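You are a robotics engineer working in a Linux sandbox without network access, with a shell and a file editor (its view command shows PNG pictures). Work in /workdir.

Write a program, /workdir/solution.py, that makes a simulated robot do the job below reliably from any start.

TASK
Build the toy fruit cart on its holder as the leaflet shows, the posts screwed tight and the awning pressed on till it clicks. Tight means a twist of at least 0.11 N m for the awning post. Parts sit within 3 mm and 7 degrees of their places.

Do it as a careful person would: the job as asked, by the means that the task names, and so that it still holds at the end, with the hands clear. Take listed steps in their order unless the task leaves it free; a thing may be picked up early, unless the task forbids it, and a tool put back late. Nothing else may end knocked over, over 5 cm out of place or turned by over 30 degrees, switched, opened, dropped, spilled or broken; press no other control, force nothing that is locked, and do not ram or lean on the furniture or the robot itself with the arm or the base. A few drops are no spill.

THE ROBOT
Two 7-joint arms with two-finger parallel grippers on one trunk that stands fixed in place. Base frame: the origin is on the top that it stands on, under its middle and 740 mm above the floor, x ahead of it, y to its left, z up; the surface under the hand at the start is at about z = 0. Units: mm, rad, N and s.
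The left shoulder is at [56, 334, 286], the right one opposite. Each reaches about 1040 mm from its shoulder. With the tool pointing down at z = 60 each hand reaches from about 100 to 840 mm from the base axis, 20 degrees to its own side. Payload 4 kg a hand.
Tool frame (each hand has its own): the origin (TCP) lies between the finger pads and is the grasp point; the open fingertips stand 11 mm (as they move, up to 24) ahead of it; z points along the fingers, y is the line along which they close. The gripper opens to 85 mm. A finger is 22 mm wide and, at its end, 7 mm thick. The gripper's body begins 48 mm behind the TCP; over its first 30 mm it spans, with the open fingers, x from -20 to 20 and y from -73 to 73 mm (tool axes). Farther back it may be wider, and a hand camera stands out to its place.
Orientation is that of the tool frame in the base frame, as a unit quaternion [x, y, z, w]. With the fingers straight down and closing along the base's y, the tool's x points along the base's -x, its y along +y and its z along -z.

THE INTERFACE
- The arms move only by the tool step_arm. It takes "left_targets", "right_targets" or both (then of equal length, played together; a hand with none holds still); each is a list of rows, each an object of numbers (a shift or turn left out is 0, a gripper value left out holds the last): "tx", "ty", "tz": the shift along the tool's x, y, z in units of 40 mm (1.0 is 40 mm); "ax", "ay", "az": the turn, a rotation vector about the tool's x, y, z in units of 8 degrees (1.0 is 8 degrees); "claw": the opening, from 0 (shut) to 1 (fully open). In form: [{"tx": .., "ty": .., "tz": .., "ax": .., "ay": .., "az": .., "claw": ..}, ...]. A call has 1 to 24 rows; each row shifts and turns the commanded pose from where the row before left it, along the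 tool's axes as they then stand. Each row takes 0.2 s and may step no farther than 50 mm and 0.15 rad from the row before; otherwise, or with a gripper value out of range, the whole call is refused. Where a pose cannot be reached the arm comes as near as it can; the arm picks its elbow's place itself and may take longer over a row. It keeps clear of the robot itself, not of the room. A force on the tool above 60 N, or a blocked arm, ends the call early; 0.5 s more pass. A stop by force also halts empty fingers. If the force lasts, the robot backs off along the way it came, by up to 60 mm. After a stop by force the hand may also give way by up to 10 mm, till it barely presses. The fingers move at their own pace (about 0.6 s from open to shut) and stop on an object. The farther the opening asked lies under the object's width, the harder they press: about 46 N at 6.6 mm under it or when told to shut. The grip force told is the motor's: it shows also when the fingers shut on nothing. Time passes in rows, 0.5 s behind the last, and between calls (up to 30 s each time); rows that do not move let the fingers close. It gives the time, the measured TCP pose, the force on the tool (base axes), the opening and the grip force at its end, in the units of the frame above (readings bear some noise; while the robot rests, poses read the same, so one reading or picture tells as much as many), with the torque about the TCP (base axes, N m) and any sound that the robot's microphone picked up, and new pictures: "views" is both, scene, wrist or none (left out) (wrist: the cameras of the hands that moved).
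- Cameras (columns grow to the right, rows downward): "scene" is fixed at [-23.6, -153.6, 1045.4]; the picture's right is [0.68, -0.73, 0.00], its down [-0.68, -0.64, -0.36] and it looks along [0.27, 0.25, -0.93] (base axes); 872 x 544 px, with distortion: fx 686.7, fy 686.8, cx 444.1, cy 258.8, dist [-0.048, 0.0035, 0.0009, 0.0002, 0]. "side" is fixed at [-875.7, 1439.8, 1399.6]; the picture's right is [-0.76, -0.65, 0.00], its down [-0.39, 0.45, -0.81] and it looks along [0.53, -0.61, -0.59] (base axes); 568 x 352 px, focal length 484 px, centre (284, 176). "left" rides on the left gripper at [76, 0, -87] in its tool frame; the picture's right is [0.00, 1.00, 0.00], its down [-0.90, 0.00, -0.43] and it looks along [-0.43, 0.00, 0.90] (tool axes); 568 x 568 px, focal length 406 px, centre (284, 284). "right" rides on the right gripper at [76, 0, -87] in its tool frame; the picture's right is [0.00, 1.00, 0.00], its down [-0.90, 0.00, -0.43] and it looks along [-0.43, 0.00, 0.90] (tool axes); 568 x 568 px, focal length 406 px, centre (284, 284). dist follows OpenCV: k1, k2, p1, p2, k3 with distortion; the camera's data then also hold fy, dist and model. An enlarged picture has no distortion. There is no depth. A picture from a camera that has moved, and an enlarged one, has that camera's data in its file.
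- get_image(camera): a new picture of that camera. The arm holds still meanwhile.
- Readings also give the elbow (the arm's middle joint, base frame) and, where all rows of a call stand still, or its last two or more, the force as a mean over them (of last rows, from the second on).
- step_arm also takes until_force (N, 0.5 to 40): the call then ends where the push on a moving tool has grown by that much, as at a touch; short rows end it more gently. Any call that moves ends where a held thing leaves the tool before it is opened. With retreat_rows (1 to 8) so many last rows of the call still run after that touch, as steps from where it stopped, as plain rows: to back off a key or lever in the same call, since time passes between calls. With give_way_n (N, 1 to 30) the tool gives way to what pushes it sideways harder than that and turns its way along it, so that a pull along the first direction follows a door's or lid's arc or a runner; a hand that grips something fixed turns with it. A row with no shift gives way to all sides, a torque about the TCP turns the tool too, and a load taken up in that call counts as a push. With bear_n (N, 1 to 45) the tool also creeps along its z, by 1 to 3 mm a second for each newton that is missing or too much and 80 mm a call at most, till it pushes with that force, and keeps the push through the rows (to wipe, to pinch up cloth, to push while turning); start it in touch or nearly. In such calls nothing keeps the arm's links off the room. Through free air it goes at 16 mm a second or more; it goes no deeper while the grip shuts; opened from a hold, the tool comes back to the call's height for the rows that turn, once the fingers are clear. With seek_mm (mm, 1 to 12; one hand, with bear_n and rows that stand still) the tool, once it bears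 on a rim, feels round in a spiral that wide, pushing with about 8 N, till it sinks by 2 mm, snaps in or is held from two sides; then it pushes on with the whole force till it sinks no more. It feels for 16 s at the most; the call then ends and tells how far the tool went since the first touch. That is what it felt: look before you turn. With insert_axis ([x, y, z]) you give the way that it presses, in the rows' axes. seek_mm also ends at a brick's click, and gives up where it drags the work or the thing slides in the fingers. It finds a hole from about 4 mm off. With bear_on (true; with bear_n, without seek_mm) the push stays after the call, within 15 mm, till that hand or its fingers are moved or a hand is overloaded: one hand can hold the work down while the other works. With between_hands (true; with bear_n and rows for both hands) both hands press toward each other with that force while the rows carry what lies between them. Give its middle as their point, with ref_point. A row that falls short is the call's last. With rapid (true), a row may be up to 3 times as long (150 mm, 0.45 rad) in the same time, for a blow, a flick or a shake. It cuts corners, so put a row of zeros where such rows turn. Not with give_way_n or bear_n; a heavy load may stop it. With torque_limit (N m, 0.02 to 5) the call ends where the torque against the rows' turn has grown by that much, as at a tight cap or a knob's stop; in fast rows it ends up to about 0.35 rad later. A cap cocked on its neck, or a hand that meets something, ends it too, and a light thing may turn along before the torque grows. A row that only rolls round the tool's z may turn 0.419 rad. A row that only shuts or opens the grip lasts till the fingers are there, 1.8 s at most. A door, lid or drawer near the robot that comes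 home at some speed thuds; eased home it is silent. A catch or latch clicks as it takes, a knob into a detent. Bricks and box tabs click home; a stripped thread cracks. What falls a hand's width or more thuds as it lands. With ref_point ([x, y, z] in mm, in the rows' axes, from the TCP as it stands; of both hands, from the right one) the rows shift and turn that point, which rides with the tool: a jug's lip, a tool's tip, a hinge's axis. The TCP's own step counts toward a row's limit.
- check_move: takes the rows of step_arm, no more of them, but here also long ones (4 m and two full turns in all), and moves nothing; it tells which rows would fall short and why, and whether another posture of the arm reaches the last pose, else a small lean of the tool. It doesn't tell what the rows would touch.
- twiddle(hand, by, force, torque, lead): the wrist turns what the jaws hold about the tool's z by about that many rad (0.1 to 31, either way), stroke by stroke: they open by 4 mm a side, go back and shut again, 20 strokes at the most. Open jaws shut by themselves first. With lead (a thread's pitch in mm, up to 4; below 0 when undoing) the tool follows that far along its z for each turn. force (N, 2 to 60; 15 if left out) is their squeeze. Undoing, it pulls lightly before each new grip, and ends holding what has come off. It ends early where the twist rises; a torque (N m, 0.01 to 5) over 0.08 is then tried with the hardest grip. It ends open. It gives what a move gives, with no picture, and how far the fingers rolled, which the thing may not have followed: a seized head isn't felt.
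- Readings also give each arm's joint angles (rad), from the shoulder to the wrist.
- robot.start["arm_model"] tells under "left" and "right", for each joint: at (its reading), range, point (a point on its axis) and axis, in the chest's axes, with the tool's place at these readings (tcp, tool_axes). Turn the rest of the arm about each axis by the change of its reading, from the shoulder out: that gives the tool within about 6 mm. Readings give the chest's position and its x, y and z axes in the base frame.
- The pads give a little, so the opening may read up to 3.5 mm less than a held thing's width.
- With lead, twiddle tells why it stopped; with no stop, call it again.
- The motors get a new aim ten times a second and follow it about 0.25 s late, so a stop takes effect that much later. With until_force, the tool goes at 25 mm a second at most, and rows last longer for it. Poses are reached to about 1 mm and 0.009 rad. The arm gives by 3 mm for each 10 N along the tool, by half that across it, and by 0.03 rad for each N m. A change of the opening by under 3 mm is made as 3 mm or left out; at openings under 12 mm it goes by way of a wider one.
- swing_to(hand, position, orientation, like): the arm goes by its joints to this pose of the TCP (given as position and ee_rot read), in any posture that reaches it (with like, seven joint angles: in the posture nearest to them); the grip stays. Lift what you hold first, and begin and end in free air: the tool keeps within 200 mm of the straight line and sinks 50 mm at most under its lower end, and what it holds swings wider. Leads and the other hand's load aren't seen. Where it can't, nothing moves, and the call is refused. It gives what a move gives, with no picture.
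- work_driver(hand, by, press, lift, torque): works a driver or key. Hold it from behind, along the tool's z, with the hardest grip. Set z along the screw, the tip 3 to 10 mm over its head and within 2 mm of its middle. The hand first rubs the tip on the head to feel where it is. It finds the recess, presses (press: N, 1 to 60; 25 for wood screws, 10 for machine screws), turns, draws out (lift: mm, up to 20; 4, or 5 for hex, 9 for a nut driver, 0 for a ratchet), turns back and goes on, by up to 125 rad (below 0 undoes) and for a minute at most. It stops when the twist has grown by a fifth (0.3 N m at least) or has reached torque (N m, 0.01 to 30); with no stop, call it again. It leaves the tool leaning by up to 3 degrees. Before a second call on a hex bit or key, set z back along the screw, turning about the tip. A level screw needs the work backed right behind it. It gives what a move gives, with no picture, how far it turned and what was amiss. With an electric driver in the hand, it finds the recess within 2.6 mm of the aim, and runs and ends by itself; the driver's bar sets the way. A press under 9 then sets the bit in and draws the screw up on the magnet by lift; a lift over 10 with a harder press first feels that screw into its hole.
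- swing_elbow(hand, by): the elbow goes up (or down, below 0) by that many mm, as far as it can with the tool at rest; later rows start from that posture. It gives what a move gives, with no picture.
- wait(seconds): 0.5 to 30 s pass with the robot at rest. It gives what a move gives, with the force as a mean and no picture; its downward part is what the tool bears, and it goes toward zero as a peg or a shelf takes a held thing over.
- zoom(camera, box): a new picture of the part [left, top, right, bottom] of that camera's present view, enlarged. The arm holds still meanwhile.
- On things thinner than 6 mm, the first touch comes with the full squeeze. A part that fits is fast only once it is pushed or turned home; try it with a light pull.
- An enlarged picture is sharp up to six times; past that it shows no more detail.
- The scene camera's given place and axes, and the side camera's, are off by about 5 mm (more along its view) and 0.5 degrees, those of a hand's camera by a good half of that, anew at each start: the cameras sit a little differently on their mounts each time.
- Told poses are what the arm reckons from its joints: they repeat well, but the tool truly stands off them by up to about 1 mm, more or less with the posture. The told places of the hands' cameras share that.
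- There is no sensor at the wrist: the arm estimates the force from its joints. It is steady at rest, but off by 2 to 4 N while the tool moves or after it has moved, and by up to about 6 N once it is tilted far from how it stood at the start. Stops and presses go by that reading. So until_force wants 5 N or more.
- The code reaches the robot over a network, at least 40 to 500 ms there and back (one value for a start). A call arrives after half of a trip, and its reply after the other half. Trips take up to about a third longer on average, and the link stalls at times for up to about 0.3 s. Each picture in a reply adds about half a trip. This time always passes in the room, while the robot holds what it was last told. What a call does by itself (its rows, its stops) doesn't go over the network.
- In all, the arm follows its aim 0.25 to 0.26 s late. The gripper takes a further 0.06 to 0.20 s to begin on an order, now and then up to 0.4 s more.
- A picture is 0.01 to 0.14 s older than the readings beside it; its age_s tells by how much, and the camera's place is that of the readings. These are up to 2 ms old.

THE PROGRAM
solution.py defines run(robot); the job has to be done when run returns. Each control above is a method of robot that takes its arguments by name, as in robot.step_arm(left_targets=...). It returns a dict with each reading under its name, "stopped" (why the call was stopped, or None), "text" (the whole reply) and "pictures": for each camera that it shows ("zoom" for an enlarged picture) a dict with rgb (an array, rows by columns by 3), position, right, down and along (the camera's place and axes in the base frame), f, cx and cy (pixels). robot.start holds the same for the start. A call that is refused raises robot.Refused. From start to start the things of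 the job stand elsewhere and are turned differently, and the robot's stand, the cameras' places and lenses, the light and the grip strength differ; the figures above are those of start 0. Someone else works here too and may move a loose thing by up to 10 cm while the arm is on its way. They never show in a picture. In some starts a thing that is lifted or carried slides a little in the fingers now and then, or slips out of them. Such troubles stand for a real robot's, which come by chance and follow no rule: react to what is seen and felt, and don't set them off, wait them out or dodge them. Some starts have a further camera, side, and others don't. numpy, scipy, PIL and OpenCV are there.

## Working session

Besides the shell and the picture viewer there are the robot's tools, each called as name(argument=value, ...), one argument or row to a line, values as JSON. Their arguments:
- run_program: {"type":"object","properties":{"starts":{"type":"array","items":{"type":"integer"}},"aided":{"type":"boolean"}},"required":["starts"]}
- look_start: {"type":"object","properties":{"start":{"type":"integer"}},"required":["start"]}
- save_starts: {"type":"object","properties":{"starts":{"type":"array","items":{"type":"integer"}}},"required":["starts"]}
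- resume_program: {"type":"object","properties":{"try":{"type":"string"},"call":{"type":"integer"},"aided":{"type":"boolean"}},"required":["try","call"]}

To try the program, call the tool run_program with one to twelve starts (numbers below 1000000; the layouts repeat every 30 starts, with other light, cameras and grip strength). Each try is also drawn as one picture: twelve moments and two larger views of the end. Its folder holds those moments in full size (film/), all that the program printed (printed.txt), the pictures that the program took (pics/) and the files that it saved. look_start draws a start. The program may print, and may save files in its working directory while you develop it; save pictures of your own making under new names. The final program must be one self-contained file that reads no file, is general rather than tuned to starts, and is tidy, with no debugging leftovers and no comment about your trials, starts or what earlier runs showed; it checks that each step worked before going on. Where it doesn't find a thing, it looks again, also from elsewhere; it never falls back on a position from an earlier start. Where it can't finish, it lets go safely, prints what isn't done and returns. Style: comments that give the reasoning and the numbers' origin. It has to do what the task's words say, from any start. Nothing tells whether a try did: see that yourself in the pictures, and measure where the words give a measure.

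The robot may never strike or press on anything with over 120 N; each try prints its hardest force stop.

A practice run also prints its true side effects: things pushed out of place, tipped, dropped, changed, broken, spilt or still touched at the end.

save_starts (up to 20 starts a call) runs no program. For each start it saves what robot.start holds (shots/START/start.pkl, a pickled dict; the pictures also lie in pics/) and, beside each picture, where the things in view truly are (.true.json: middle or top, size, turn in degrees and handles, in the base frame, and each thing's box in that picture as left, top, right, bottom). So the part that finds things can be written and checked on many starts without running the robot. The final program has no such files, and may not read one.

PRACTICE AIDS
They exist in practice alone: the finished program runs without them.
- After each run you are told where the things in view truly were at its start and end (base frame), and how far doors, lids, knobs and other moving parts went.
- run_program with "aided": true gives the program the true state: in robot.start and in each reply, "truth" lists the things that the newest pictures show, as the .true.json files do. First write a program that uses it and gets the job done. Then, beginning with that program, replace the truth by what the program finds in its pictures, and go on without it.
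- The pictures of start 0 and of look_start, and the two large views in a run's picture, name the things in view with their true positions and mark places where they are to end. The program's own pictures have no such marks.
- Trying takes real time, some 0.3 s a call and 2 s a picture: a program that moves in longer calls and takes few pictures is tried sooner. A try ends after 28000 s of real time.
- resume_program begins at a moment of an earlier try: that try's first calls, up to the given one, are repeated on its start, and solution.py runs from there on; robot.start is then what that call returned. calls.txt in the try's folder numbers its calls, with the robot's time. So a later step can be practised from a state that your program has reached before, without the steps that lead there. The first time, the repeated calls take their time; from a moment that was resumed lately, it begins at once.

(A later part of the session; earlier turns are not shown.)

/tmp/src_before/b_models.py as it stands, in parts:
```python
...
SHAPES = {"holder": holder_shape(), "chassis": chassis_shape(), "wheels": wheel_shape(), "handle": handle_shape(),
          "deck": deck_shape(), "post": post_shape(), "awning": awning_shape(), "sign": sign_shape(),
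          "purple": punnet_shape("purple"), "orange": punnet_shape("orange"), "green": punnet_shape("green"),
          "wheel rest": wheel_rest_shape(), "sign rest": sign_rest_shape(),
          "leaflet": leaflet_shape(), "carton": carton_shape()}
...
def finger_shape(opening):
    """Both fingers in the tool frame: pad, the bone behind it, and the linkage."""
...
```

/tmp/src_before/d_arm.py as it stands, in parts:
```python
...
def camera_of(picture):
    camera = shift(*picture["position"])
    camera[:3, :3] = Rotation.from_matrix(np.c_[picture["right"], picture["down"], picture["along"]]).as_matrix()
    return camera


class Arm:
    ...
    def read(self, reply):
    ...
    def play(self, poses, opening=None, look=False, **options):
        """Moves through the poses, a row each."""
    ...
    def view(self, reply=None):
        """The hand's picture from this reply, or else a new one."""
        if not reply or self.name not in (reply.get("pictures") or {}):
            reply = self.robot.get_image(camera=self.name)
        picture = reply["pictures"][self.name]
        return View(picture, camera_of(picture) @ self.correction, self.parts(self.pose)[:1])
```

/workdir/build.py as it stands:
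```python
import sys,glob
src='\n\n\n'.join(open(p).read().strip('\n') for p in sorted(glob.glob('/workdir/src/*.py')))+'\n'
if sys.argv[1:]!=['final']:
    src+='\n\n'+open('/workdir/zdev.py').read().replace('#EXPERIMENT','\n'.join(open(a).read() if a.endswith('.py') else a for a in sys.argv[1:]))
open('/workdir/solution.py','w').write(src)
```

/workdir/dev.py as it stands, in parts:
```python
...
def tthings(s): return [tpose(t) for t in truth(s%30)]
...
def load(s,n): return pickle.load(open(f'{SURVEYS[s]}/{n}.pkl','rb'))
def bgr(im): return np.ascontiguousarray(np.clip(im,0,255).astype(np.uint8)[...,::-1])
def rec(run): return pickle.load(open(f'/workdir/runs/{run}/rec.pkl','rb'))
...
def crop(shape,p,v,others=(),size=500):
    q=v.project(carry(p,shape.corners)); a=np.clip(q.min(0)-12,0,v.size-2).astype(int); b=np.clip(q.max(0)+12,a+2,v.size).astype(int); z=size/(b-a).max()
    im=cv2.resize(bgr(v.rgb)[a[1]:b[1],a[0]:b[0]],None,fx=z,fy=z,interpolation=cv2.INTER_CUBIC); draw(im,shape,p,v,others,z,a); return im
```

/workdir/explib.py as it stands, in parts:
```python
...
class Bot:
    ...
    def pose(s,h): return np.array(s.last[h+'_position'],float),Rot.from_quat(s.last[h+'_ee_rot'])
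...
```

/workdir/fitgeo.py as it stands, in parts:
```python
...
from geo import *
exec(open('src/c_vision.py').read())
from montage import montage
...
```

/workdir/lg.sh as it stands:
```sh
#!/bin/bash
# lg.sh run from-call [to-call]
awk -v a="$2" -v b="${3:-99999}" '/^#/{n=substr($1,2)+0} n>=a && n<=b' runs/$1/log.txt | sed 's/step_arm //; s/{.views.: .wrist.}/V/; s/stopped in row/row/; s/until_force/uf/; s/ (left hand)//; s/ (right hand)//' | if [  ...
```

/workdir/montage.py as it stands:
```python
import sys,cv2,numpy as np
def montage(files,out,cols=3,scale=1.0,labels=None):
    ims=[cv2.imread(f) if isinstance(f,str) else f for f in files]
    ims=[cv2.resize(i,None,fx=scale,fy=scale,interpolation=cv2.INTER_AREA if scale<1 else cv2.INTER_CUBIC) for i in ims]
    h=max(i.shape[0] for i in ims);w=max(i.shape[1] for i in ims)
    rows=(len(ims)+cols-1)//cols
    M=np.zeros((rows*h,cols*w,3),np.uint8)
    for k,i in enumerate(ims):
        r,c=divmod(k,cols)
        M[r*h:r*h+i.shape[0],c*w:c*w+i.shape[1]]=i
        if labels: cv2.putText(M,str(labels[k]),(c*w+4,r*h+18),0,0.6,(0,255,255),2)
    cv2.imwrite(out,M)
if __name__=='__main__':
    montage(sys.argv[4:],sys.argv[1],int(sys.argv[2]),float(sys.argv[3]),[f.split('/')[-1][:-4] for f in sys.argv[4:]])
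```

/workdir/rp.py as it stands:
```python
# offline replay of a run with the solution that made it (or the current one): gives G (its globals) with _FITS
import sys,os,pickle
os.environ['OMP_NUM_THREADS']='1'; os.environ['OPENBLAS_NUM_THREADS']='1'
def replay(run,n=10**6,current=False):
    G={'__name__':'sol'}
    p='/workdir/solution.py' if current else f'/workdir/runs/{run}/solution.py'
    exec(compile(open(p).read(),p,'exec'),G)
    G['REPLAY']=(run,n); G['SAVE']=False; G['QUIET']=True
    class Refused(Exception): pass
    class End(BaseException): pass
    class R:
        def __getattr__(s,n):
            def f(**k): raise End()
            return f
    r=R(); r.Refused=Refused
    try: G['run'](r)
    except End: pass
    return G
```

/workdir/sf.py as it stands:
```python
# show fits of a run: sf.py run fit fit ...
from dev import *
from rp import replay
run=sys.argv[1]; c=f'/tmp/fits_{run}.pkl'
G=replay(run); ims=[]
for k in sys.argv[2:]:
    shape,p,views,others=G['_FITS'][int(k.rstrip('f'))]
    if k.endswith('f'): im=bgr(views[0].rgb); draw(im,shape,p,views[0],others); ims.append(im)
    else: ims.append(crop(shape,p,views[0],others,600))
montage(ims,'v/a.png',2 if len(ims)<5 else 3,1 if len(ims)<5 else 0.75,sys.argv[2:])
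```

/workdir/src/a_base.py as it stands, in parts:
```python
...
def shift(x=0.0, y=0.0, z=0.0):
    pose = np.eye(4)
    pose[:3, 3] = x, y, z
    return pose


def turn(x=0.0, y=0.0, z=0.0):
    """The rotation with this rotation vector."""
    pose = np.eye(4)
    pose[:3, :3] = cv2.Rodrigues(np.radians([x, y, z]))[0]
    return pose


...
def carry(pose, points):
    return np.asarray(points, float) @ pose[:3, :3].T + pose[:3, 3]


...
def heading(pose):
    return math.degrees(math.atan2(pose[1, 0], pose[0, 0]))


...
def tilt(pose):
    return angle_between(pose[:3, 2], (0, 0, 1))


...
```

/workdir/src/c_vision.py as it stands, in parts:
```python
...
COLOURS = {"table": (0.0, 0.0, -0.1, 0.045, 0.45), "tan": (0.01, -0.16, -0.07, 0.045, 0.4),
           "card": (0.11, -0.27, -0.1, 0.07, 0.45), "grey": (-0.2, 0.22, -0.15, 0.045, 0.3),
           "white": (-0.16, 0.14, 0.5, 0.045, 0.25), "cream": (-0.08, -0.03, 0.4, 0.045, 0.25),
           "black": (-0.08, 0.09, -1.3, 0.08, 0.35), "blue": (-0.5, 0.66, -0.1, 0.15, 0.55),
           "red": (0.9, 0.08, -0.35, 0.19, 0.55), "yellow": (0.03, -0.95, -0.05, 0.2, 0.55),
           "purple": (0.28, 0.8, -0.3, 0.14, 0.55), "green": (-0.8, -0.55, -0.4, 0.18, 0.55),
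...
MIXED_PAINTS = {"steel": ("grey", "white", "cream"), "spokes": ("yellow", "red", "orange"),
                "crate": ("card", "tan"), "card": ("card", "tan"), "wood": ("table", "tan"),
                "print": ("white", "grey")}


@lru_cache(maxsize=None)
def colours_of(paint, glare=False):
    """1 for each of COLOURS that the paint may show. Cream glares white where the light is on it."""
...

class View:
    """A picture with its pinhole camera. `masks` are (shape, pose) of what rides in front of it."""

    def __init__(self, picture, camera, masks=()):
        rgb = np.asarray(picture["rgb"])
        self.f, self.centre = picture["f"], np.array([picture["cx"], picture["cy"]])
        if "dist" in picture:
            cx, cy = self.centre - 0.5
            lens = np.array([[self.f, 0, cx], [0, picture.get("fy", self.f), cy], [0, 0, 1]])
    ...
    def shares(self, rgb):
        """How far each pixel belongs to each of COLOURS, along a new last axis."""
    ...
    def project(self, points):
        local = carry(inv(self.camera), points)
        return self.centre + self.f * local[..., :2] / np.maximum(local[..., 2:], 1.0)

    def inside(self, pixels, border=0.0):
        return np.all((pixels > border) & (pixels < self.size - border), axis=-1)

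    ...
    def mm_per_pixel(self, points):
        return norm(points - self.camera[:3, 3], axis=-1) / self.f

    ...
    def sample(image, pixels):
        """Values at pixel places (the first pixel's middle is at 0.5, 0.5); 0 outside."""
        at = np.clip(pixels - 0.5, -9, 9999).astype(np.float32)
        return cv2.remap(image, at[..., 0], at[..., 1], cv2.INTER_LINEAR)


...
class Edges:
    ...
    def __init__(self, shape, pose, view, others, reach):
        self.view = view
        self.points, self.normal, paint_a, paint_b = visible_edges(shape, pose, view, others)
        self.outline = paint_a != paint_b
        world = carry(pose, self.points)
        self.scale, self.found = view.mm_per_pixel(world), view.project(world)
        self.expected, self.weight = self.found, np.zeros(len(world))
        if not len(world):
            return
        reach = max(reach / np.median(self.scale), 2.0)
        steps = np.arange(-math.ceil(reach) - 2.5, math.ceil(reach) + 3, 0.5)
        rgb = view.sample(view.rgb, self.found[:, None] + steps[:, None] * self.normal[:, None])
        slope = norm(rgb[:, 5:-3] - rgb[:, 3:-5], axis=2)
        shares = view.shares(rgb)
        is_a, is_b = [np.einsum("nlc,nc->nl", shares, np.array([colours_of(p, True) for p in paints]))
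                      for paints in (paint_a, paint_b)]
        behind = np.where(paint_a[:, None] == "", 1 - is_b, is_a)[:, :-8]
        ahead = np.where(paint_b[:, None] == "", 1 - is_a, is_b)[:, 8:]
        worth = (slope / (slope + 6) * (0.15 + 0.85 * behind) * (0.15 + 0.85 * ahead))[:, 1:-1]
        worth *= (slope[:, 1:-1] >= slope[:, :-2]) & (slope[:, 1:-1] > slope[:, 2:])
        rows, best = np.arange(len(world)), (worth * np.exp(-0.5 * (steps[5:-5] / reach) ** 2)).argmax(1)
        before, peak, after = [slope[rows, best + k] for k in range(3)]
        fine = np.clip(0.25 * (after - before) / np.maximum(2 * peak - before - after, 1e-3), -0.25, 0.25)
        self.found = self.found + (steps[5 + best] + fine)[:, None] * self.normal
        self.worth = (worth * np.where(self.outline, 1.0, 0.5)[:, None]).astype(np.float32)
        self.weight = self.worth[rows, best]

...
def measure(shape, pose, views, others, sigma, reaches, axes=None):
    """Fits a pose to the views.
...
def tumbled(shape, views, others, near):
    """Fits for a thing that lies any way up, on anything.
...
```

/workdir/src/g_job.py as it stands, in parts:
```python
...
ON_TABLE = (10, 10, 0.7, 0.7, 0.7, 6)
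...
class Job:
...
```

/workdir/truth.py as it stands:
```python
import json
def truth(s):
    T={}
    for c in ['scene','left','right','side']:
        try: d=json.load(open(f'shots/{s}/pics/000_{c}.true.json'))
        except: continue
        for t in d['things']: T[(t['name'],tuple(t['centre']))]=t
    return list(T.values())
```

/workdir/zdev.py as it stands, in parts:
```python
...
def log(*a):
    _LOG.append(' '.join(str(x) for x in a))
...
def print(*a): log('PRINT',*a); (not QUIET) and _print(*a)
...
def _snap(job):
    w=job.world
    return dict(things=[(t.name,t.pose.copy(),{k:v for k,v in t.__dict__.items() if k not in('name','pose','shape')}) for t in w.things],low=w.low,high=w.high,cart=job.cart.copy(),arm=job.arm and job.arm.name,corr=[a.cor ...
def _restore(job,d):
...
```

```bash
cd /workdir && sed -i "s/if k not in('name','pose','shape')/if k not in('name','pose','shape','failures')/" zdev.py && W=200 ./lg.sh 023_start2 246 275; cat > mksnap.py <<'E'
import sys,pickle
from rp import replay
run=sys.argv[1]
G=replay(run,int(sys.argv[2]))
S=G['_SNAPS']
for d in S.values():
    for n,p,e in d['things']: e.pop('failures',None)
pickle.dump(S,open(f'runs/{run}/snaps.pkl','wb')); print({k:d['step'] for k,d in S.items()})
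E
time python3 mksnap.py 023_start2 250
```

```text
#246 right n1  t=928 [344.1 31.9 176.9 y-88.9 t0.0] w23.8 F[ 0.   0.9 -1.1]  
#247 right n2  t=930 [344.2 31.7 184.5 y-88.9 t0.0] w23.8 F[ 1.2  0.1 -2. ]  
#248 right n3 V t=931 [344.5 31.9 214.8 y-88.9 t0.0] w23.8 F[-0.6  0.5 -0.5]  
   sits_right awning [345.6 30.3 129.5 y-88.7 t0.1] d[-0.21 -0.23  1.8   0.07 -0.03  0.14] share 1.00 score 0.72 fit63
== fit 11
== take sign[452.1 192.8 4.0 y80.1 t0.0] right lean0 flip0 ((0, 0, 23), 0, 5) o19
#249 right n24  t=938 [476.3 174.4 213.9 y94.5 t0.5] w19.4 F[-0.1  0.7 -2.1]  
#250 right n9 V t=940 [487.4 185.8 93.5 y79.9 t0.3] w19.4 F[-0.2 -0.4 -1.4]  
   sight sign [453.5 189.5 3.8 y79.9 t0.4] d[ 1.25 -3.2  -0.21 -0.08 -0.42 -0.27] share 0.19 score 0.14 fit64
== find_again sign[452.1 192.8 4.0 y80.1 t0.0]
== find_near sign[452.1 192.8 4.0 y80.1 t0.0] 
#251 right n11 V t=944 [466.2 137.8 229.4 y108.8 t0.3] w85.3 F[ 1.4  1.3 -1.6]  
#252 right n19 V t=949 [432.6 165.8 229.7 y-127.0 t0.3] w85.3 F[ 0.6  0.  -2.2]  
#253 right n19 V t=954 [395.7 191.4 230.3 y-2.7 t0.2] w85.3 F[ 1.3  0.3 -0.7]  
   tumbled sign [456.6 204.7 48.4 y-96.5 t32.6] d[ 0.48 -0.79  2.61  4.39  0.   -0.33] share 0.45 score 0.14 fit65
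   tumbled sign [450.1 194.2 5.1 y-100.0 t6.5] d[-0.5  -0.57 -2.99 34.72 -3.92 -3.69] share 0.44 score 0.18 fit66
   tumbled sign [450.1 194.2 5.1 y80.0 t6.5] d[-0.5  -0.57 -2.99 34.72 -3.92 -3.69] share 0.44 score 0.18 fit67
   tumbled sign [456.6 204.7 48.4 y83.5 t32.6] d[ 0.48 -0.79  2.61  4.39  0.   -0.33] share 0.45 score 0.14 fit68
   tumbled sign [458.3 205.0 47.3 y174.1 t38.1] d[-0.61 -1.06  2.55  3.55 12.19  3.3 ] share 0.02 score 0.02 fit69
#254 right n24  t=961 [404.8 -16.8 331.0 y-151.0 t0.3] w85.3 F[ 0.6  0.9 -0.6]  
#255 right n12 V t=965 [379.2 -107.8 330.2 y135.2 t0.0] w85.3 F[ 0.7  2.  -0.7]  
#256 right n24  t=971 [249.7 8.6 331.0 y-45.5 t0.1] w85.3 F[ 1.8  0.  -0.2]  
#257 right n3 V t=972 [243.6 11.9 331.0 y-38.1 t0.0] w85.3 F[1.6 0.1 0.5]  
#258 right n24  t=979 [477.3 -176.8 329.8 y142.7 t0.2] w85.3 F[-0.7  0.8  0.6]  
#259 right n8 V t=981 [501.7 -226.6 329.2 y113.3 t0.3] w85.3 F[0.  0.3 0.7]  
#260 right n24  t=987 [439.6 -79.3 329.4 y-85.7 t0.2] w85.3 F[ 0.7  1.3 -2.1]  
#261 right n5 V t=989 [427.4 -61.3 329.6 y-63.8 t0.4] w85.3 F[ 0.7  1.8 -1. ]  
#262 right n24  t=996 [408.5 -364.4 338.0 y131.9 t11.3] w85.3 F[ 0.8  2.  -0.1]  
#263 right n9 V t=999 [360.5 -433.4 340.1 y80.5 t15.1] w85.3 F[ 1.3  1.1 -1.3]  
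#264 right n24  t=1005 [477.6 -319.2 339.2 y-104.8 t0.9] w85.3 F[-0.9 -0.9 -0.3]  
#265 right n5 V t=1007 [481.4 -313.5 329.6 y-97.9 t0.2] w85.3 F[ 0.9  1.6 -0.7]  
#266 right n24  t=1013 [296.0 -430.6 329.5 y83.0 t0.3] w85.3 F[ 1.1  0.3 -0.5]  
#267 right n3 V t=1015 [287.8 -432.6 330.4 y75.7 t0.1] w85.3 F[ 0.1  1.4 -1.8]  
#268 right n24  t=1021 [299.7 -399.9 329.9 y-116.4 t0.1] w85.3 F[-0.4  0.4  0.1]  
#269 right n1 V t=1022 [299.6 -399.9 329.8 y-116.4 t0.1] w85.3 F[-0.5  0.4  0.2]  
== find_near sign[452.1 192.8 4.0 y80.1 t0.0] 
!! TROUBLE no clear way for the hand
PRINT Trouble: no clear way for the hand
== recover
== find_again sign[452.1 192.8 4.0 y80.1 t0.0]
== find_near sign[452.1 192.8 4.0 y80.1 t0.0] 
#270 right n24  t=1030 [467.4 137.8 296.2 y108.9 t0.3] w85.3 F[ 0.3  0.7 -1.3]  
#271 right n4 V t=1031 [467.2 137.4 229.4 y108.9 t0.3] w85.3 F[ 1.1  0.2 -0.4]  
#272 right n19 V t=1036 [432.6 166.1 230.1 y-126.9 t0.1] w85.3 F[ 1.5 -0.2 -0.4]  
#273 right n19 V t=1042 [395.8 191.3 230.3 y-2.7 t0.3] w85.3 F[ 0.7  0.1 -1.6]  
   tumbled sign [456.9 205.5 47.8 y-95.9 t34.6] d[ 0.54 -1.11  3.2   7.35 -0.32 -0.29] share 0.45 score 0.13 fit70
   tumbled sign [450.4 191.5 7.7 y-98.4 t15.6] d[ 0.26  0.74 -0.19 26.9  -2.91 -2.67] share 0.26 score 0.09 fit71
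   tumbled sign [450.4 191.5 7.7 y81.6 t15.6] d[ 0.26  0.74 -0.19 26.9  -2.91 -2.67] share 0.26 score 0.09 fit72
   tumbled sign [456.9 205.5 47.8 y84.1 t34.6] d[ 0.54 -1.11  3.2   7.35 -0.32 -0.29] share 0.45 score 0.13 fit73
   tumbled sign [459.4 207.5 44.0 y170.2 t47.0] d[-0.72 -1.22  2.39 -0.01 14.46  0.25] share 0.02 score 0.02 fit74
#274 right n24  t=1049 [404.1 -16.2 329.5 y-150.8 t0.4] w85.3 F[ 2.4  0.6 -1.5]  
#275 right n12 V t=1052 [378.8 -107.9 329.4 y134.8 t0.1] w85.3 F[1.3 0.7 0.4]  
{45: 0, 64: 1, 78: 2, 94: 3, 110: 4, 112: 4, 125: 5, 151: 6, 175: 7, 189: 8, 213: 9, 227: 10, 248: 11}
real	0m22.894s
user	0m21.782s
sys	0m1.308s
```

```bash
cd /workdir && sed -i 's/^G=replay(run); ims=\[\]/G=replay(run,int(os.environ.get("N",10**6))); ims=[]/' sf.py && N=254 python3 sf.py 023_start2 64 64f 66 63 && cat > x_press.py <<'E'
def _press(self,goal):
    arm=self.arm
    for f in (8,14,20,26,32,38,45):
        r=arm.play([arm.aim]*6,bear_n=f)
        log('TEXT',r['text'][:600].replace('\n',' | '))
        arm.aim=arm.pose
    arm.view()
    raise SystemExit
Job.press=_press
SNAP=('023_start2',227)
E
python3 build.py x_press.py
```

```text
(no output)
```

View /workdir/v/a.png

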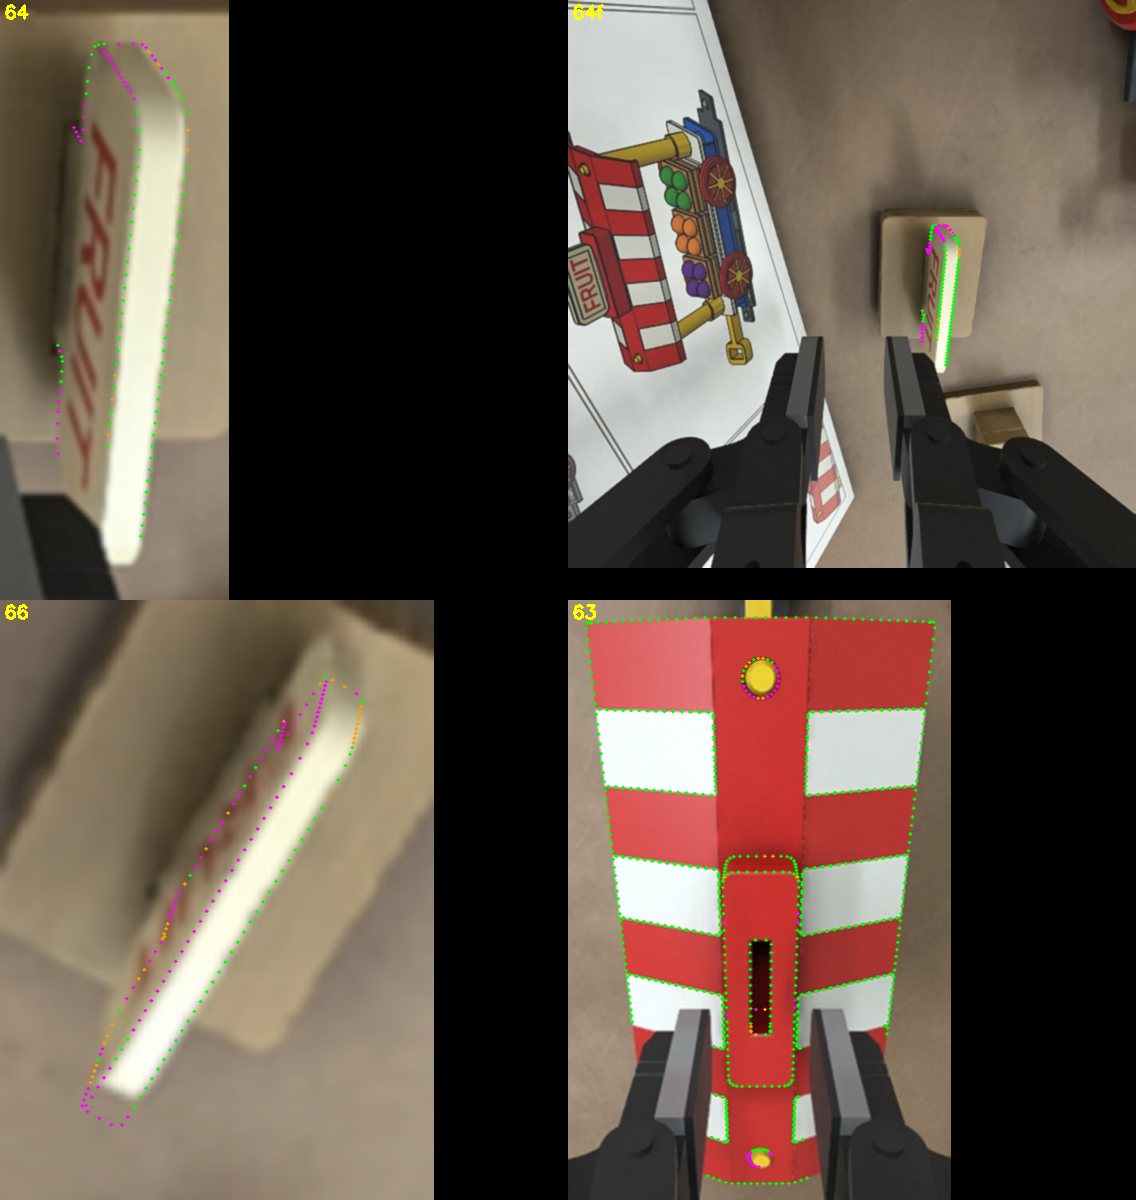

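resume_program(
  try="023_start2",
  call=227,
)

```text
start 2: the program ran to its end; ended at 930 s after 19 calls; force stops 0; side effects: cart awning is still touched; picture: runs/024_start2/film.png
truly, at the start (base frame, mm): cart chassis middle [207.0, 241.0, 21.0], turned 76.0 degrees; wheel set middle [335.0, 215.0, 25.0], turned -50.0 degrees; wheel set middle [320.0, 361.0, 25.0], turned -65.0 degrees; pull handle middle [251.0, -96.0, 8.0], turned -160.0 degrees; cart deck middle [441.0, 9.0, 5.0], turned -82.0 degrees; purple fruit punnet middle [539.0, -305.0, 15.0], turned -78.0 degrees; orange fruit punnet middle [171.0, -1.0, 15.0], turned 112.0 degrees; green fruit punnet middle [381.0, -412.0, 15.0], turned -176.0 degrees; fruit sign middle [453.0, 189.0, 25.0], turned -100.0 degrees; awning post middle [307.0, -300.0, 55.0], turned -94.0 degrees; awning post middle [374.0, -287.0, 55.0], turned -62.0 degrees; striped awning middle [566.0, -177.0, 18.0], turned -15.0 degrees; leaflet middle [615.0, 126.0, 133.0], turned -89.0 degrees; sign rest middle [453.0, 189.0, 7.0], turned -100.0 degrees; wheel rest middle [425.0, 330.0, 15.0], turned -90.0 degrees
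truly, at the end (base frame, mm): cart chassis middle [345.0, 31.0, 37.0], turned -89.0 degrees; wheel set middle [345.0, 80.0, 30.0], turned 91.0 degrees; wheel set middle [347.0, -20.0, 31.0], turned -89.0 degrees; pull handle middle [342.0, 144.0, 28.0], turned -88.0 degrees; cart deck middle [346.0, 30.0, 42.0], turned -89.0 degrees; purple fruit punnet middle [345.0, 74.0, 57.0], turned 91.0 degrees; orange fruit punnet middle [346.0, 30.0, 57.0], turned -89.0 degrees; green fruit punnet middle [347.0, -13.0, 57.0], turned -89.0 degrees; fruit sign middle [453.0, 189.0, 25.0], turned -100.0 degrees; awning post middle [347.0, -49.0, 97.0], turned -3.0 degrees; awning post middle [344.0, 111.0, 97.0], turned -145.0 degrees; striped awning middle [346.0, 31.0, 145.0], turned 91.0 degrees; sign rest middle [453.0, 189.0, 7.0], turned -100.0 degrees; leaflet middle [615.0, 126.0, 133.0], turned -89.0 degrees; wheel rest middle [425.0, 330.0, 15.0], turned -90.0 degrees
```

```bash
cd /workdir && grep -A40 "== insert" runs/024_start2/log.txt | cut -c1-420
```

```text
== insert awning 
#11 step_arm right n8 {'until_force': 6} t=914 [345.2 31.8 176.6 y-89.0 t0.4] w19.4 F[ 0.8 -0.5  1.2] M[0.12 0.12 0.09] stopped in row 8 (right hand): TOUCH 
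== press 
#12 step_arm right n6 {'bear_n': 8} t=916 [345.2 32.0 176.4 y-89.0 t0.3] w19.4 F[-0.4 -2.2  8. ] M[0.21 0.04 0.1 ]  
TEXT clock: 916.1 | left_position: [488.5, 238.9, 790.9] | left_ee_rot: [0.861, -0.091, 0.497, 0.052] | left_contact_force: [-3.5, 1.2, 0.8] | left_mean force: [-3.47, 1.21, 0.8] | left_ft_torque: [-0.22, -0.12, 0.05] | left_gripper_width: 62.3 | left_gripper_force: 0.1 | left_joint angles: [0.25, -0.08, 0.038, 0.782, 0.002, 1.391, 0.002] | left_elbow: [28.9, 342.9, 705.2] | right_position: [345.2, 32.0, 176.4] | rig
#13 step_arm right n6 {'bear_n': 14} t=918 [345.3 32.1 176.3 y-89.0 t0.3] w19.4 F[-1.6 -3.1 13.9] M[0.06 0.13 0.1 ]  
TEXT clock: 918.3 | left_position: [488.4, 238.8, 791.0] | left_ee_rot: [0.861, -0.091, 0.498, 0.052] | left_contact_force: [-3.5, 1.3, 0.8] | left_mean force: [-3.47, 1.22, 0.8] | left_ft_torque: [-0.21, -0.14, 0.05] | left_gripper_width: 62.3 | left_gripper_force: 0.0 | left_joint angles: [0.25, -0.08, 0.038, 0.782, 0.002, 1.391, 0.002] | left_elbow: [28.9, 342.9, 705.2] | right_position: [345.3, 32.1, 176.3] | rig
#14 step_arm right n6 {'bear_n': 20} t=920 [345.3 32.1 176.2 y-89.0 t0.3] w19.4 F[-3.1 -3.1 20.9] M[-0.03  0.13  0.09]  
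TEXT clock: 920.5 | left_position: [488.4, 238.8, 791.0] | left_ee_rot: [0.861, -0.091, 0.498, 0.052] | left_contact_force: [-3.5, 1.3, 0.8] | left_mean force: [-3.47, 1.23, 0.81] | left_ft_torque: [-0.21, -0.14, 0.05] | left_gripper_width: 62.3 | left_gripper_force: 0.1 | left_joint angles: [0.25, -0.08, 0.038, 0.782, 0.002, 1.391, 0.002] | left_elbow: [28.9, 342.9, 705.2] | right_position: [345.3, 32.1, 176.2] | ri
#15 step_arm right n6 {'bear_n': 26} t=923 [345.4 31.9 175.4 y-89.1 t0.3] w19.4 F[-2.3 -5.7 25.1] M[-0.2   0.24  0.12]  heard: snap
TEXT clock: 922.7 | left_position: [488.3, 238.8, 791.0] | left_ee_rot: [0.861, -0.091, 0.498, 0.052] | left_contact_force: [-3.6, 1.2, 0.8] | left_mean force: [-3.48, 1.24, 0.81] | left_ft_torque: [-0.22, -0.14, 0.05] | left_gripper_width: 62.3 | left_gripper_force: 0.0 | left_joint angles: [0.25, -0.08, 0.038, 0.782, 0.002, 1.391, 0.002] | left_elbow: [28.9, 342.9, 705.2] | right_position: [345.4, 31.9, 175.4] | ri
#16 step_arm right n6 {'bear_n': 32} t=925 [345.7 31.9 175.4 y-89.1 t0.2] w19.4 F[-3.6 -7.1 30.3] M[-0.33  0.32 -0.1 ]  
TEXT clock: 924.9 | left_position: [488.3, 238.8, 791.1] | left_ee_rot: [0.861, -0.091, 0.498, 0.052] | left_contact_force: [-3.5, 1.2, 0.8] | left_mean force: [-3.48, 1.24, 0.81] | left_ft_torque: [-0.21, -0.13, 0.06] | left_gripper_width: 62.3 | left_gripper_force: 0.1 | left_joint angles: [0.25, -0.08, 0.038, 0.782, 0.002, 1.391, 0.002] | left_elbow: [28.9, 342.9, 705.2] | right_position: [345.7, 31.9, 175.4] | ri
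#17 step_arm right n6 {'bear_n': 38} t=927 [345.9 31.9 175.3 y-89.0 t0.2] w19.4 F[-4.7 -7.2 37.2] M[-0.35  0.31 -0.08]  
TEXT clock: 927.0 | left_position: [488.2, 238.8, 791.1] | left_ee_rot: [0.861, -0.091, 0.498, 0.052] | left_contact_force: [-3.5, 1.1, 0.8] | left_mean force: [-3.48, 1.23, 0.8] | left_ft_torque: [-0.21, -0.14, 0.06] | left_gripper_width: 62.3 | left_gripper_force: 0.1 | left_joint angles: [0.25, -0.08, 0.038, 0.782, 0.002, 1.391, 0.002] | left_elbow: [28.9, 342.9, 705.2] | right_position: [345.9, 31.9, 175.3] | rig
#18 step_arm right n6 {'bear_n': 45} t=929 [345.9 31.9 175.0 y-89.0 t0.5] w19.4 F[-6.3 -9.8 44.8] M[-0.27  0.31  0.  ]  
TEXT clock: 929.2 | left_position: [488.2, 238.8, 791.2] | left_ee_rot: [0.861, -0.091, 0.498, 0.052] | left_contact_force: [-3.5, 1.2, 0.8] | left_mean force: [-3.48, 1.22, 0.79] | left_ft_torque: [-0.22, -0.15, 0.04] | left_gripper_width: 62.3 | left_gripper_force: 0.1 | left_joint angles: [0.25, -0.08, 0.038, 0.782, 0.002, 1.391, 0.002] | left_elbow: [28.9, 342.9, 705.2] | right_position: [345.9, 31.9, 175.0] | ri
#19 get_image right n0 {'camera': 'right'}
```

```bash
cd /workdir && python3 - <<'E'
import pickle
R=pickle.load(open('runs/024_start2/rec.pkl','rb'))
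r=R[15][2]; print([k for k in r]); print(r['text'][-400:]); print({k:v for k,v in r.items() if 'hear' in k or 'sound' in k})
print([k for k in R[0][2]])
E
grep -h -o "heard: .*" runs/*/log.txt | sort | uniq -c; cat runs/024_start2/printed.txt | tail -5; cat dev.py
```

```text
['stopped', 'text', 'clock', 'left_position', 'left_ee_rot', 'left_contact_force', 'left_mean force', 'left_ft_torque', 'left_gripper_width', 'left_gripper_force', 'left_joint angles', 'left_elbow', 'right_position', 'right_ee_rot', 'right_contact_force', 'right_mean force', 'right_ft_torque', 'right_gripper_width', 'right_gripper_force', 'right_joint angles', 'right_elbow', "right joints allow a turn about the tool's z of", 'chest position', 'chest axes', 'heard', 'pictures']
ce: [-2.58, -5.3, 24.54]
right_ft_torque: [-0.2, 0.24, 0.12]
right_gripper_width: 19.4
right_gripper_force: 43.6
right_joint angles: [0.773, 0.503, -0.188, 1.651, 0.106, 1.0, 0.592]
right_elbow: [208.1, -193.0, 655.1]
right joints allow a turn about the tool's z of: [4.712, -3.316]
chest position: [-0.0, 0.1, 285.7]
chest axes: [[1.0, 0.0, 0.0003], [0.0, 1.0, 0.0], [-0.0003, 0.0, 1.0]]
heard: snap
{'heard': 'snap'}
['stopped', 'text', 'clock', 'left_position', 'left_ee_rot', 'left_contact_force', 'left_ft_torque', 'left_gripper_width', 'left_gripper_force', 'left_joint angles', 'left_elbow', 'right_position', 'right_ee_rot', 'right_contact_force', 'right_ft_torque', 'right_gripper_width', 'right_gripper_force', 'right_joint angles', 'right_elbow', "right joints allow a turn about the tool's z of", 'chest position', 'chest axes', 'pictures', 'arm_model']
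      1 heard: snap
import os
os.environ['OMP_NUM_THREADS']='1'; os.environ['OPENBLAS_NUM_THREADS']='1'
import glob,pickle,time,sys,re,json
for _p in sorted(glob.glob('/workdir/src/*.py')): exec(compile(open(_p).read(),_p,'exec'))
from truth import truth
from montage import montage
np.set_printoptions(precision=2,suppress=True,linewidth=180)
NAMES={'cart chassis':'chassis','wheel set':'wheels','pull handle':'handle','cart deck':'deck','purple fruit punnet':'purple','orange fruit punnet':'orange','green fruit punnet':'green','fruit sign':'sign','awning post':'post','striped awning':'awning','sign rest':'sign rest','wheel rest':'wheel rest','leaflet':'leaflet','taped carton':'carton'}
def tpose(t):
    n=NAMES[t['name']]; x,y,z=t['centre']; P=shift(x,y,0)@turn(z=t.get('yaw') or 0)
    if n=='handle': P=P@shift(33)
    if n=='wheels': P=P@shift(z=z-0.5)
    if n=='sign': P=P@shift(z=4)
    return n,P
def tthings(s): return [tpose(t) for t in truth(s%30)]
def told(p):
    T=np.eye(4); T[:3,:3]=Rotation.from_matrix(np.c_[p['right'],p['down'],p['along']]).as_matrix(); T[:3,3]=p['position']; return T
def toolpose(r,h):
    T=np.eye(4); T[:3,:3]=Rotation.from_quat(r[h+'_ee_rot']).as_matrix(); T[:3,3]=r[h+'_position']; return T
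SURVEYS={int(d.split('start')[1]):d for d in sorted(glob.glob('/workdir/runs/009_*')+glob.glob('/workdir/runs/010_*'))}
def load(s,n): return pickle.load(open(f'{SURVEYS[s]}/{n}.pkl','rb'))
def bgr(im): return np.ascontiguousarray(np.clip(im,0,255).astype(np.uint8)[...,::-1])
def rec(run): return pickle.load(open(f'/workdir/runs/{run}/rec.pkl','rb'))
def latest():
    d={}
    for p in sorted(glob.glob('/workdir/runs/*/rec.pkl')):
        r=p.split('/')[-2]; d[int(r.split('start')[1])]=r
    return d
class RB: pass
def survey_views(run,n=8):
    R=rec(run); rb=RB(); rb.start=R[0][2]; arms={h:Arm(rb,h) for h in('left','right')}; views=[]
    for name,k,r in R[1:]:
        for h,p in (r.get('pictures') or {}).items():
            if h=='scene':
                views.append(View(p,camera_of(p))); return list(arms.values()),views
            if h in arms: arms[h].read(r); views.append(arms[h].view(r))
    return list(arms.values()),views
def draw(im,shape,p,v,others=(),z=1,o=(0,0),reach=1):
    e=Edges(shape,p,v,others,reach); m=e.misses(p)
    for q,w,mm in zip(v.project(carry(p,e.points)),e.weight,m):
        cv2.circle(im,(int((q[0]-o[0])*z*16-8),int((q[1]-o[1])*z*16-8)),18,(0,255,0) if w>0.1 and abs(mm)<0.4 else (0,160,255) if w>0.1 else (255,0,255),-1,cv2.LINE_AA,4)
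def crop(shape,p,v,others=(),size=500):
    q=v.project(carry(p,shape.corners)); a=np.clip(q.min(0)-12,0,v.size-2).astype(int); b=np.clip(q.max(0)+12,a+2,v.size).astype(int); z=size/(b-a).max()
    im=cv2.resize(bgr(v.rgb)[a[1]:b[1],a[0]:b[0]],None,fx=z,fy=z,interpolation=cv2.INTER_CUBIC); draw(im,shape,p,v,others,z,a); return im
```

```bash
cd /workdir && grep -n "sight sign" runs/023_start11/log.txt | head -3; cat > sg.py <<'E'
from dev import *
ims=[];names=[]
for s in range(0,30):
    st=pickle.load(open(f'shots/{s}/start.pkl','rb'))
    P=[p for n,p in tthings(s) if n=='sign'][0]
    best=None
    for c,p in st['pictures'].items():
        if c=='side': continue
        v=View(p,camera_of(p)); q=v.project(carry(P,SHAPES['sign'].corners))
        if v.inside(q,3).all():
            sc=v.mm_per_pixel(P[:3,3])
            if best is None or sc<best[0]: best=(sc,v,q,c)
    if best is None: continue
    sc,v,q,c=best; m=q.mean(0); r=int(50/sc)
    im=cv2.getRectSubPix(bgr(v.rgb),(2*r,2*r),tuple(map(float,m))); ims.append(cv2.resize(im,(200,200),interpolation=cv2.INTER_CUBIC)); names.append(f'{s}{c[0]}')
montage(ims,'v/a.png',6,1,names)
E
python3 sg.py
```

```text
348:   sight sign [457.9 214.0 3.5 y94.0 t0.9] d[-0.81 -2.15 -0.51 -0.17  0.92 -0.3 ] share 0.25 score 0.11 fit62
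```

View /workdir/v/a.png

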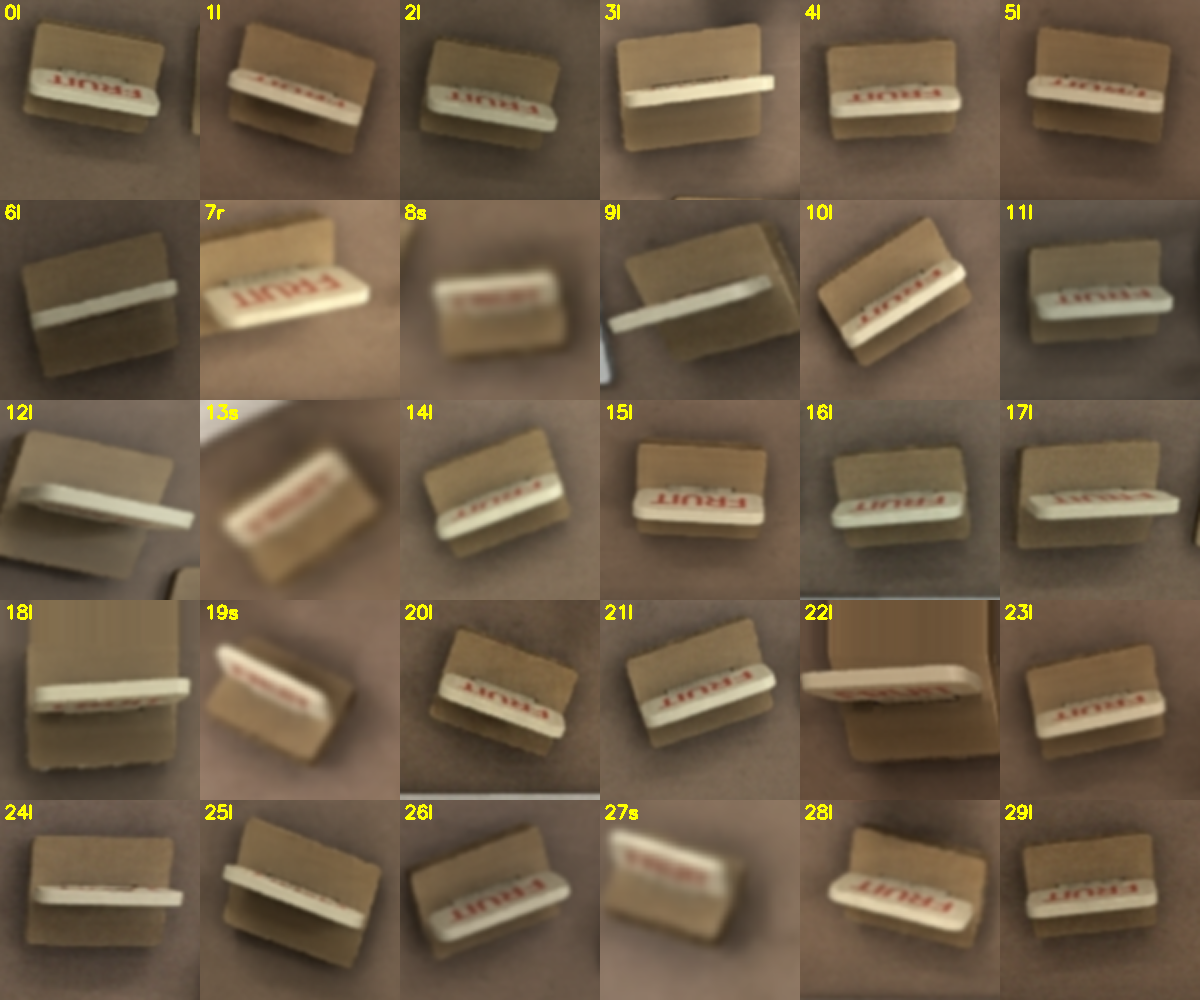

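```bash
cd /workdir && cat > sg2.py <<'E'
from dev import *
from rp import replay
out=[]
for run,n in (('023_start2',254),('023_start11',260)):
    G=replay(run,n)
    for shape,p,views,others in G['_FITS']:
        if shape is G['SHAPES']['sign']:
            out.append((run,p,[(v.rgb,v.f,v.centre,v.camera,v.table) for v in views],[( [k for k,s in G['SHAPES'].items() if s is sh],po) for sh,po in others],[v.masks[0][1] for v in views]))
pickle.dump(out,open('/tmp/signfits.pkl','wb'))
for run in ('023_start2','023_start11'):
    _,p,vs,others,m=[o for o in out if o[0]==run][0]
    rgb,f,c,cam,table=vs[0]
    v=View(dict(rgb=rgb,f=f,cx=c[0],cy=c[1]),cam); v.rgb=rgb
    print(run,'table',table)
    for name,pt in (('top',(0,0,41)),('top2',(15,0,41)),('face+',(0,2.5,37)),('face-',(0,-2.5,37)),('rest',(0,15,10)),('rest',(0,-15,10))):
        col=v.sample(v.rgb,v.project(carry(p,[pt]))[None])[0,0]; sh=v.shares(col)
        rel=col/v.table; print(name,col,np.log(rel[0]/rel[1]).round(2),np.log(rel[2]/rel[1]).round(2),np.log(rel.mean()).round(2),{k:round(float(s),2) for k,s in zip(COLOURS,sh) if s>0.03})
E
python3 sg2.py
```

```text
023_start2 table [130.11 114.54  97.49]
top [245.42 248.05 224.02] -0.14 0.06 0.75 {'white': 0.73, 'cream': 0.24}
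top2 [250.97 254.29 235.87] -0.14 0.09 0.78 {'white': 0.94, 'cream': 0.05}
face+ [246.65 248.42 223.7 ] -0.14 0.06 0.75 {'table': 0.03, 'white': 0.67, 'cream': 0.3}
face- [141.5  127.98  97.18] -0.03 -0.11 0.07 {'table': 0.09, 'tan': 0.79, 'cream': 0.1}
rest [162.43 147.62 118.21] -0.03 -0.06 0.22 {'table': 0.37, 'tan': 0.06, 'cream': 0.56}
rest [121.65 108.43  88.31] -0.01 -0.04 -0.07 {'table': 0.89, 'tan': 0.04, 'cream': 0.07}
023_start11 table [104.34  93.53  81.15]
top [191.6  193.19 170.53] -0.12 0.02 0.69 {'table': 0.05, 'white': 0.07, 'cream': 0.88}
top2 [197.25 200.63 180.6 ] -0.13 0.04 0.74 {'table': 0.05, 'white': 0.29, 'cream': 0.65}
face+ [191.92 192.8  170.54] -0.11 0.02 0.69 {'table': 0.06, 'white': 0.07, 'cream': 0.87}
face- [110.97 103.35  80.51] -0.04 -0.11 0.05 {'table': 0.14, 'tan': 0.66, 'cream': 0.19}
rest [125.54 112.38  89.57] 0.0 -0.08 0.16 {'table': 0.4, 'tan': 0.42, 'cream': 0.17}
rest [93.01 84.52 69.25] -0.01 -0.06 -0.12 {'table': 0.85, 'tan': 0.09, 'cream': 0.06}
```

```bash
cd /workdir && python3 - <<'E'
import re
p='src/c_vision.py'; s=open(p).read()
old=s[s.index('@lru_cache(maxsize=None)\ndef colours_of'):s.index('class View:')]
new='''# What else a paint may look like: with the light full on it, and in the shade.
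GLARE = {"cream": ("white",)}
SHADE = {"cream": ("tan",), "tan": ("table",)}


@lru_cache(maxsize=None)
def colours_of(paint, glare=False, shade=False):
    """1 for each of COLOURS that the paint may show."""
    shown = MIXED_PAINTS.get(paint, (paint,)) + GLARE.get(paint, ()) * glare + SHADE.get(paint, ()) * shade
    return np.array([colour in shown for colour in COLOURS], np.float32)


'''
s=s.replace(old,new).replace('''"print": ("white", "grey")}


# What''','''"print": ("white", "grey")}
# What''')
s=s.replace('np.array([colours_of(p, True) for p in paints])','np.array([colours_of(p, True, True) for p in paints])')
open(p,'w').write(s)
E
cat > sg3.py <<'E'
from dev import *
out=pickle.load(open('/tmp/signfits.pkl','rb')); ims=[]
def mk(vs,m):
    r=[]
    for (rgb,f,c,cam,table),mp in zip(vs,m):
        v=View(dict(rgb=rgb,f=f,cx=c[0],cy=c[1]),cam,[(finger_shape(19 if len(vs)==1 else 85),mp)]); v.rgb=rgb; r.append(v)
    return r
for run in ('023_start2','023_start11'):
    O=[o for o in out if o[0]==run]
    _,p,vs,others,m=O[0]; others=[(SHAPES[k[0]],po) for k,po in others if k]
    V=mk(vs,m)
    for d in ((0,0,0),(4,-3,3),(-5,6,-4)):
        f=measure(SHAPES['sign'],shift(*p[:2,3]+d[:2],4)@turn(z=heading(p)+d[2]),V,others,ON_TABLE,(18,3,1.5,1)); print(run,f.pose[:3,3],heading(f.pose),f.share,f.score)
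    ims.append(crop(SHAPES['sign'],f.pose,V[0],others,600))
    _,_,vs,_,m=O[1]; V=mk(vs,m)
    for f in tumbled(SHAPES['sign'],V,others,carry(p,SHAPES['sign'].middle)): print(' tumbled',f.pose[:3,3],tilt(f.pose),f.share,f.score)
    f=measure(SHAPES['sign'],p,V,others,(3,3,2,3,3,5),(4,2,1)); print(' near',f.pose[:3,3],tilt(f.pose),f.share,f.score)
    ims.append(crop(SHAPES['sign'],f.pose,V[0],others,600))
montage(ims,'v/a.png',2,1,list('abcd'))
E
python3 sg3.py
```

```text
023_start2 [453.57 189.54   3.67] 80.08047504139037 0.9558823529411765 0.30227448974079885
023_start2 [453.57 189.54   3.67] 80.06787524221983 0.9705882352941176 0.30212094879254087
023_start2 [453.58 189.61   3.61] 80.14870636606965 0.9705882352941176 0.29864151560896246
 tumbled [456.99 206.33  48.24] 142.75345171962277 0.6544117647058824 0.23358108036250746
 tumbled [451.   189.4   10.36] 20.86832830124154 0.5 0.21777524625997524
 tumbled [451.   189.4   10.36] 20.868328125034466 0.5 0.21777524549393204
 tumbled [456.99 206.33  48.24] 142.75345187005257 0.6544117647058824 0.2335810799027789
 tumbled [455.78 209.69  51.13] 137.2635752921485 0.24867724867724866 0.06098648006579618
 near [453.93 189.49   4.66] 0.38827731222045725 0.9356060606060606 0.49612204999874493
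023_start11 [458.23 218.37   3.79] 94.09593366499598 0.9166666666666666 0.33728922920435
023_start11 [458.23 218.43   3.79] 94.07607054180042 0.9166666666666666 0.3417870289228759
023_start11 [458.23 218.48   3.78] 94.0686191635347 0.9032258064516129 0.33817820899595297
 tumbled [460.71 197.41  38.13] 121.1758846803264 0.5545454545454546 0.18665208336759614
 tumbled [461.64 228.03  11.16] 62.2766417020299 0.4195121951219512 0.15312513783265105
 tumbled [461.64 228.03  11.16] 62.27664175462504 0.4195121951219512 0.1531251385310891
 tumbled [460.71 197.41  38.13] 121.17588454550094 0.5545454545454546 0.18665208300561723
 tumbled [459.39 192.45  30.02] 106.86592078762746 0.32450331125827814 0.0777893590765412
 near [459.01 216.9    5.1 ] 0.4849084596038829 0.901060070671378 0.45956150843275667
```

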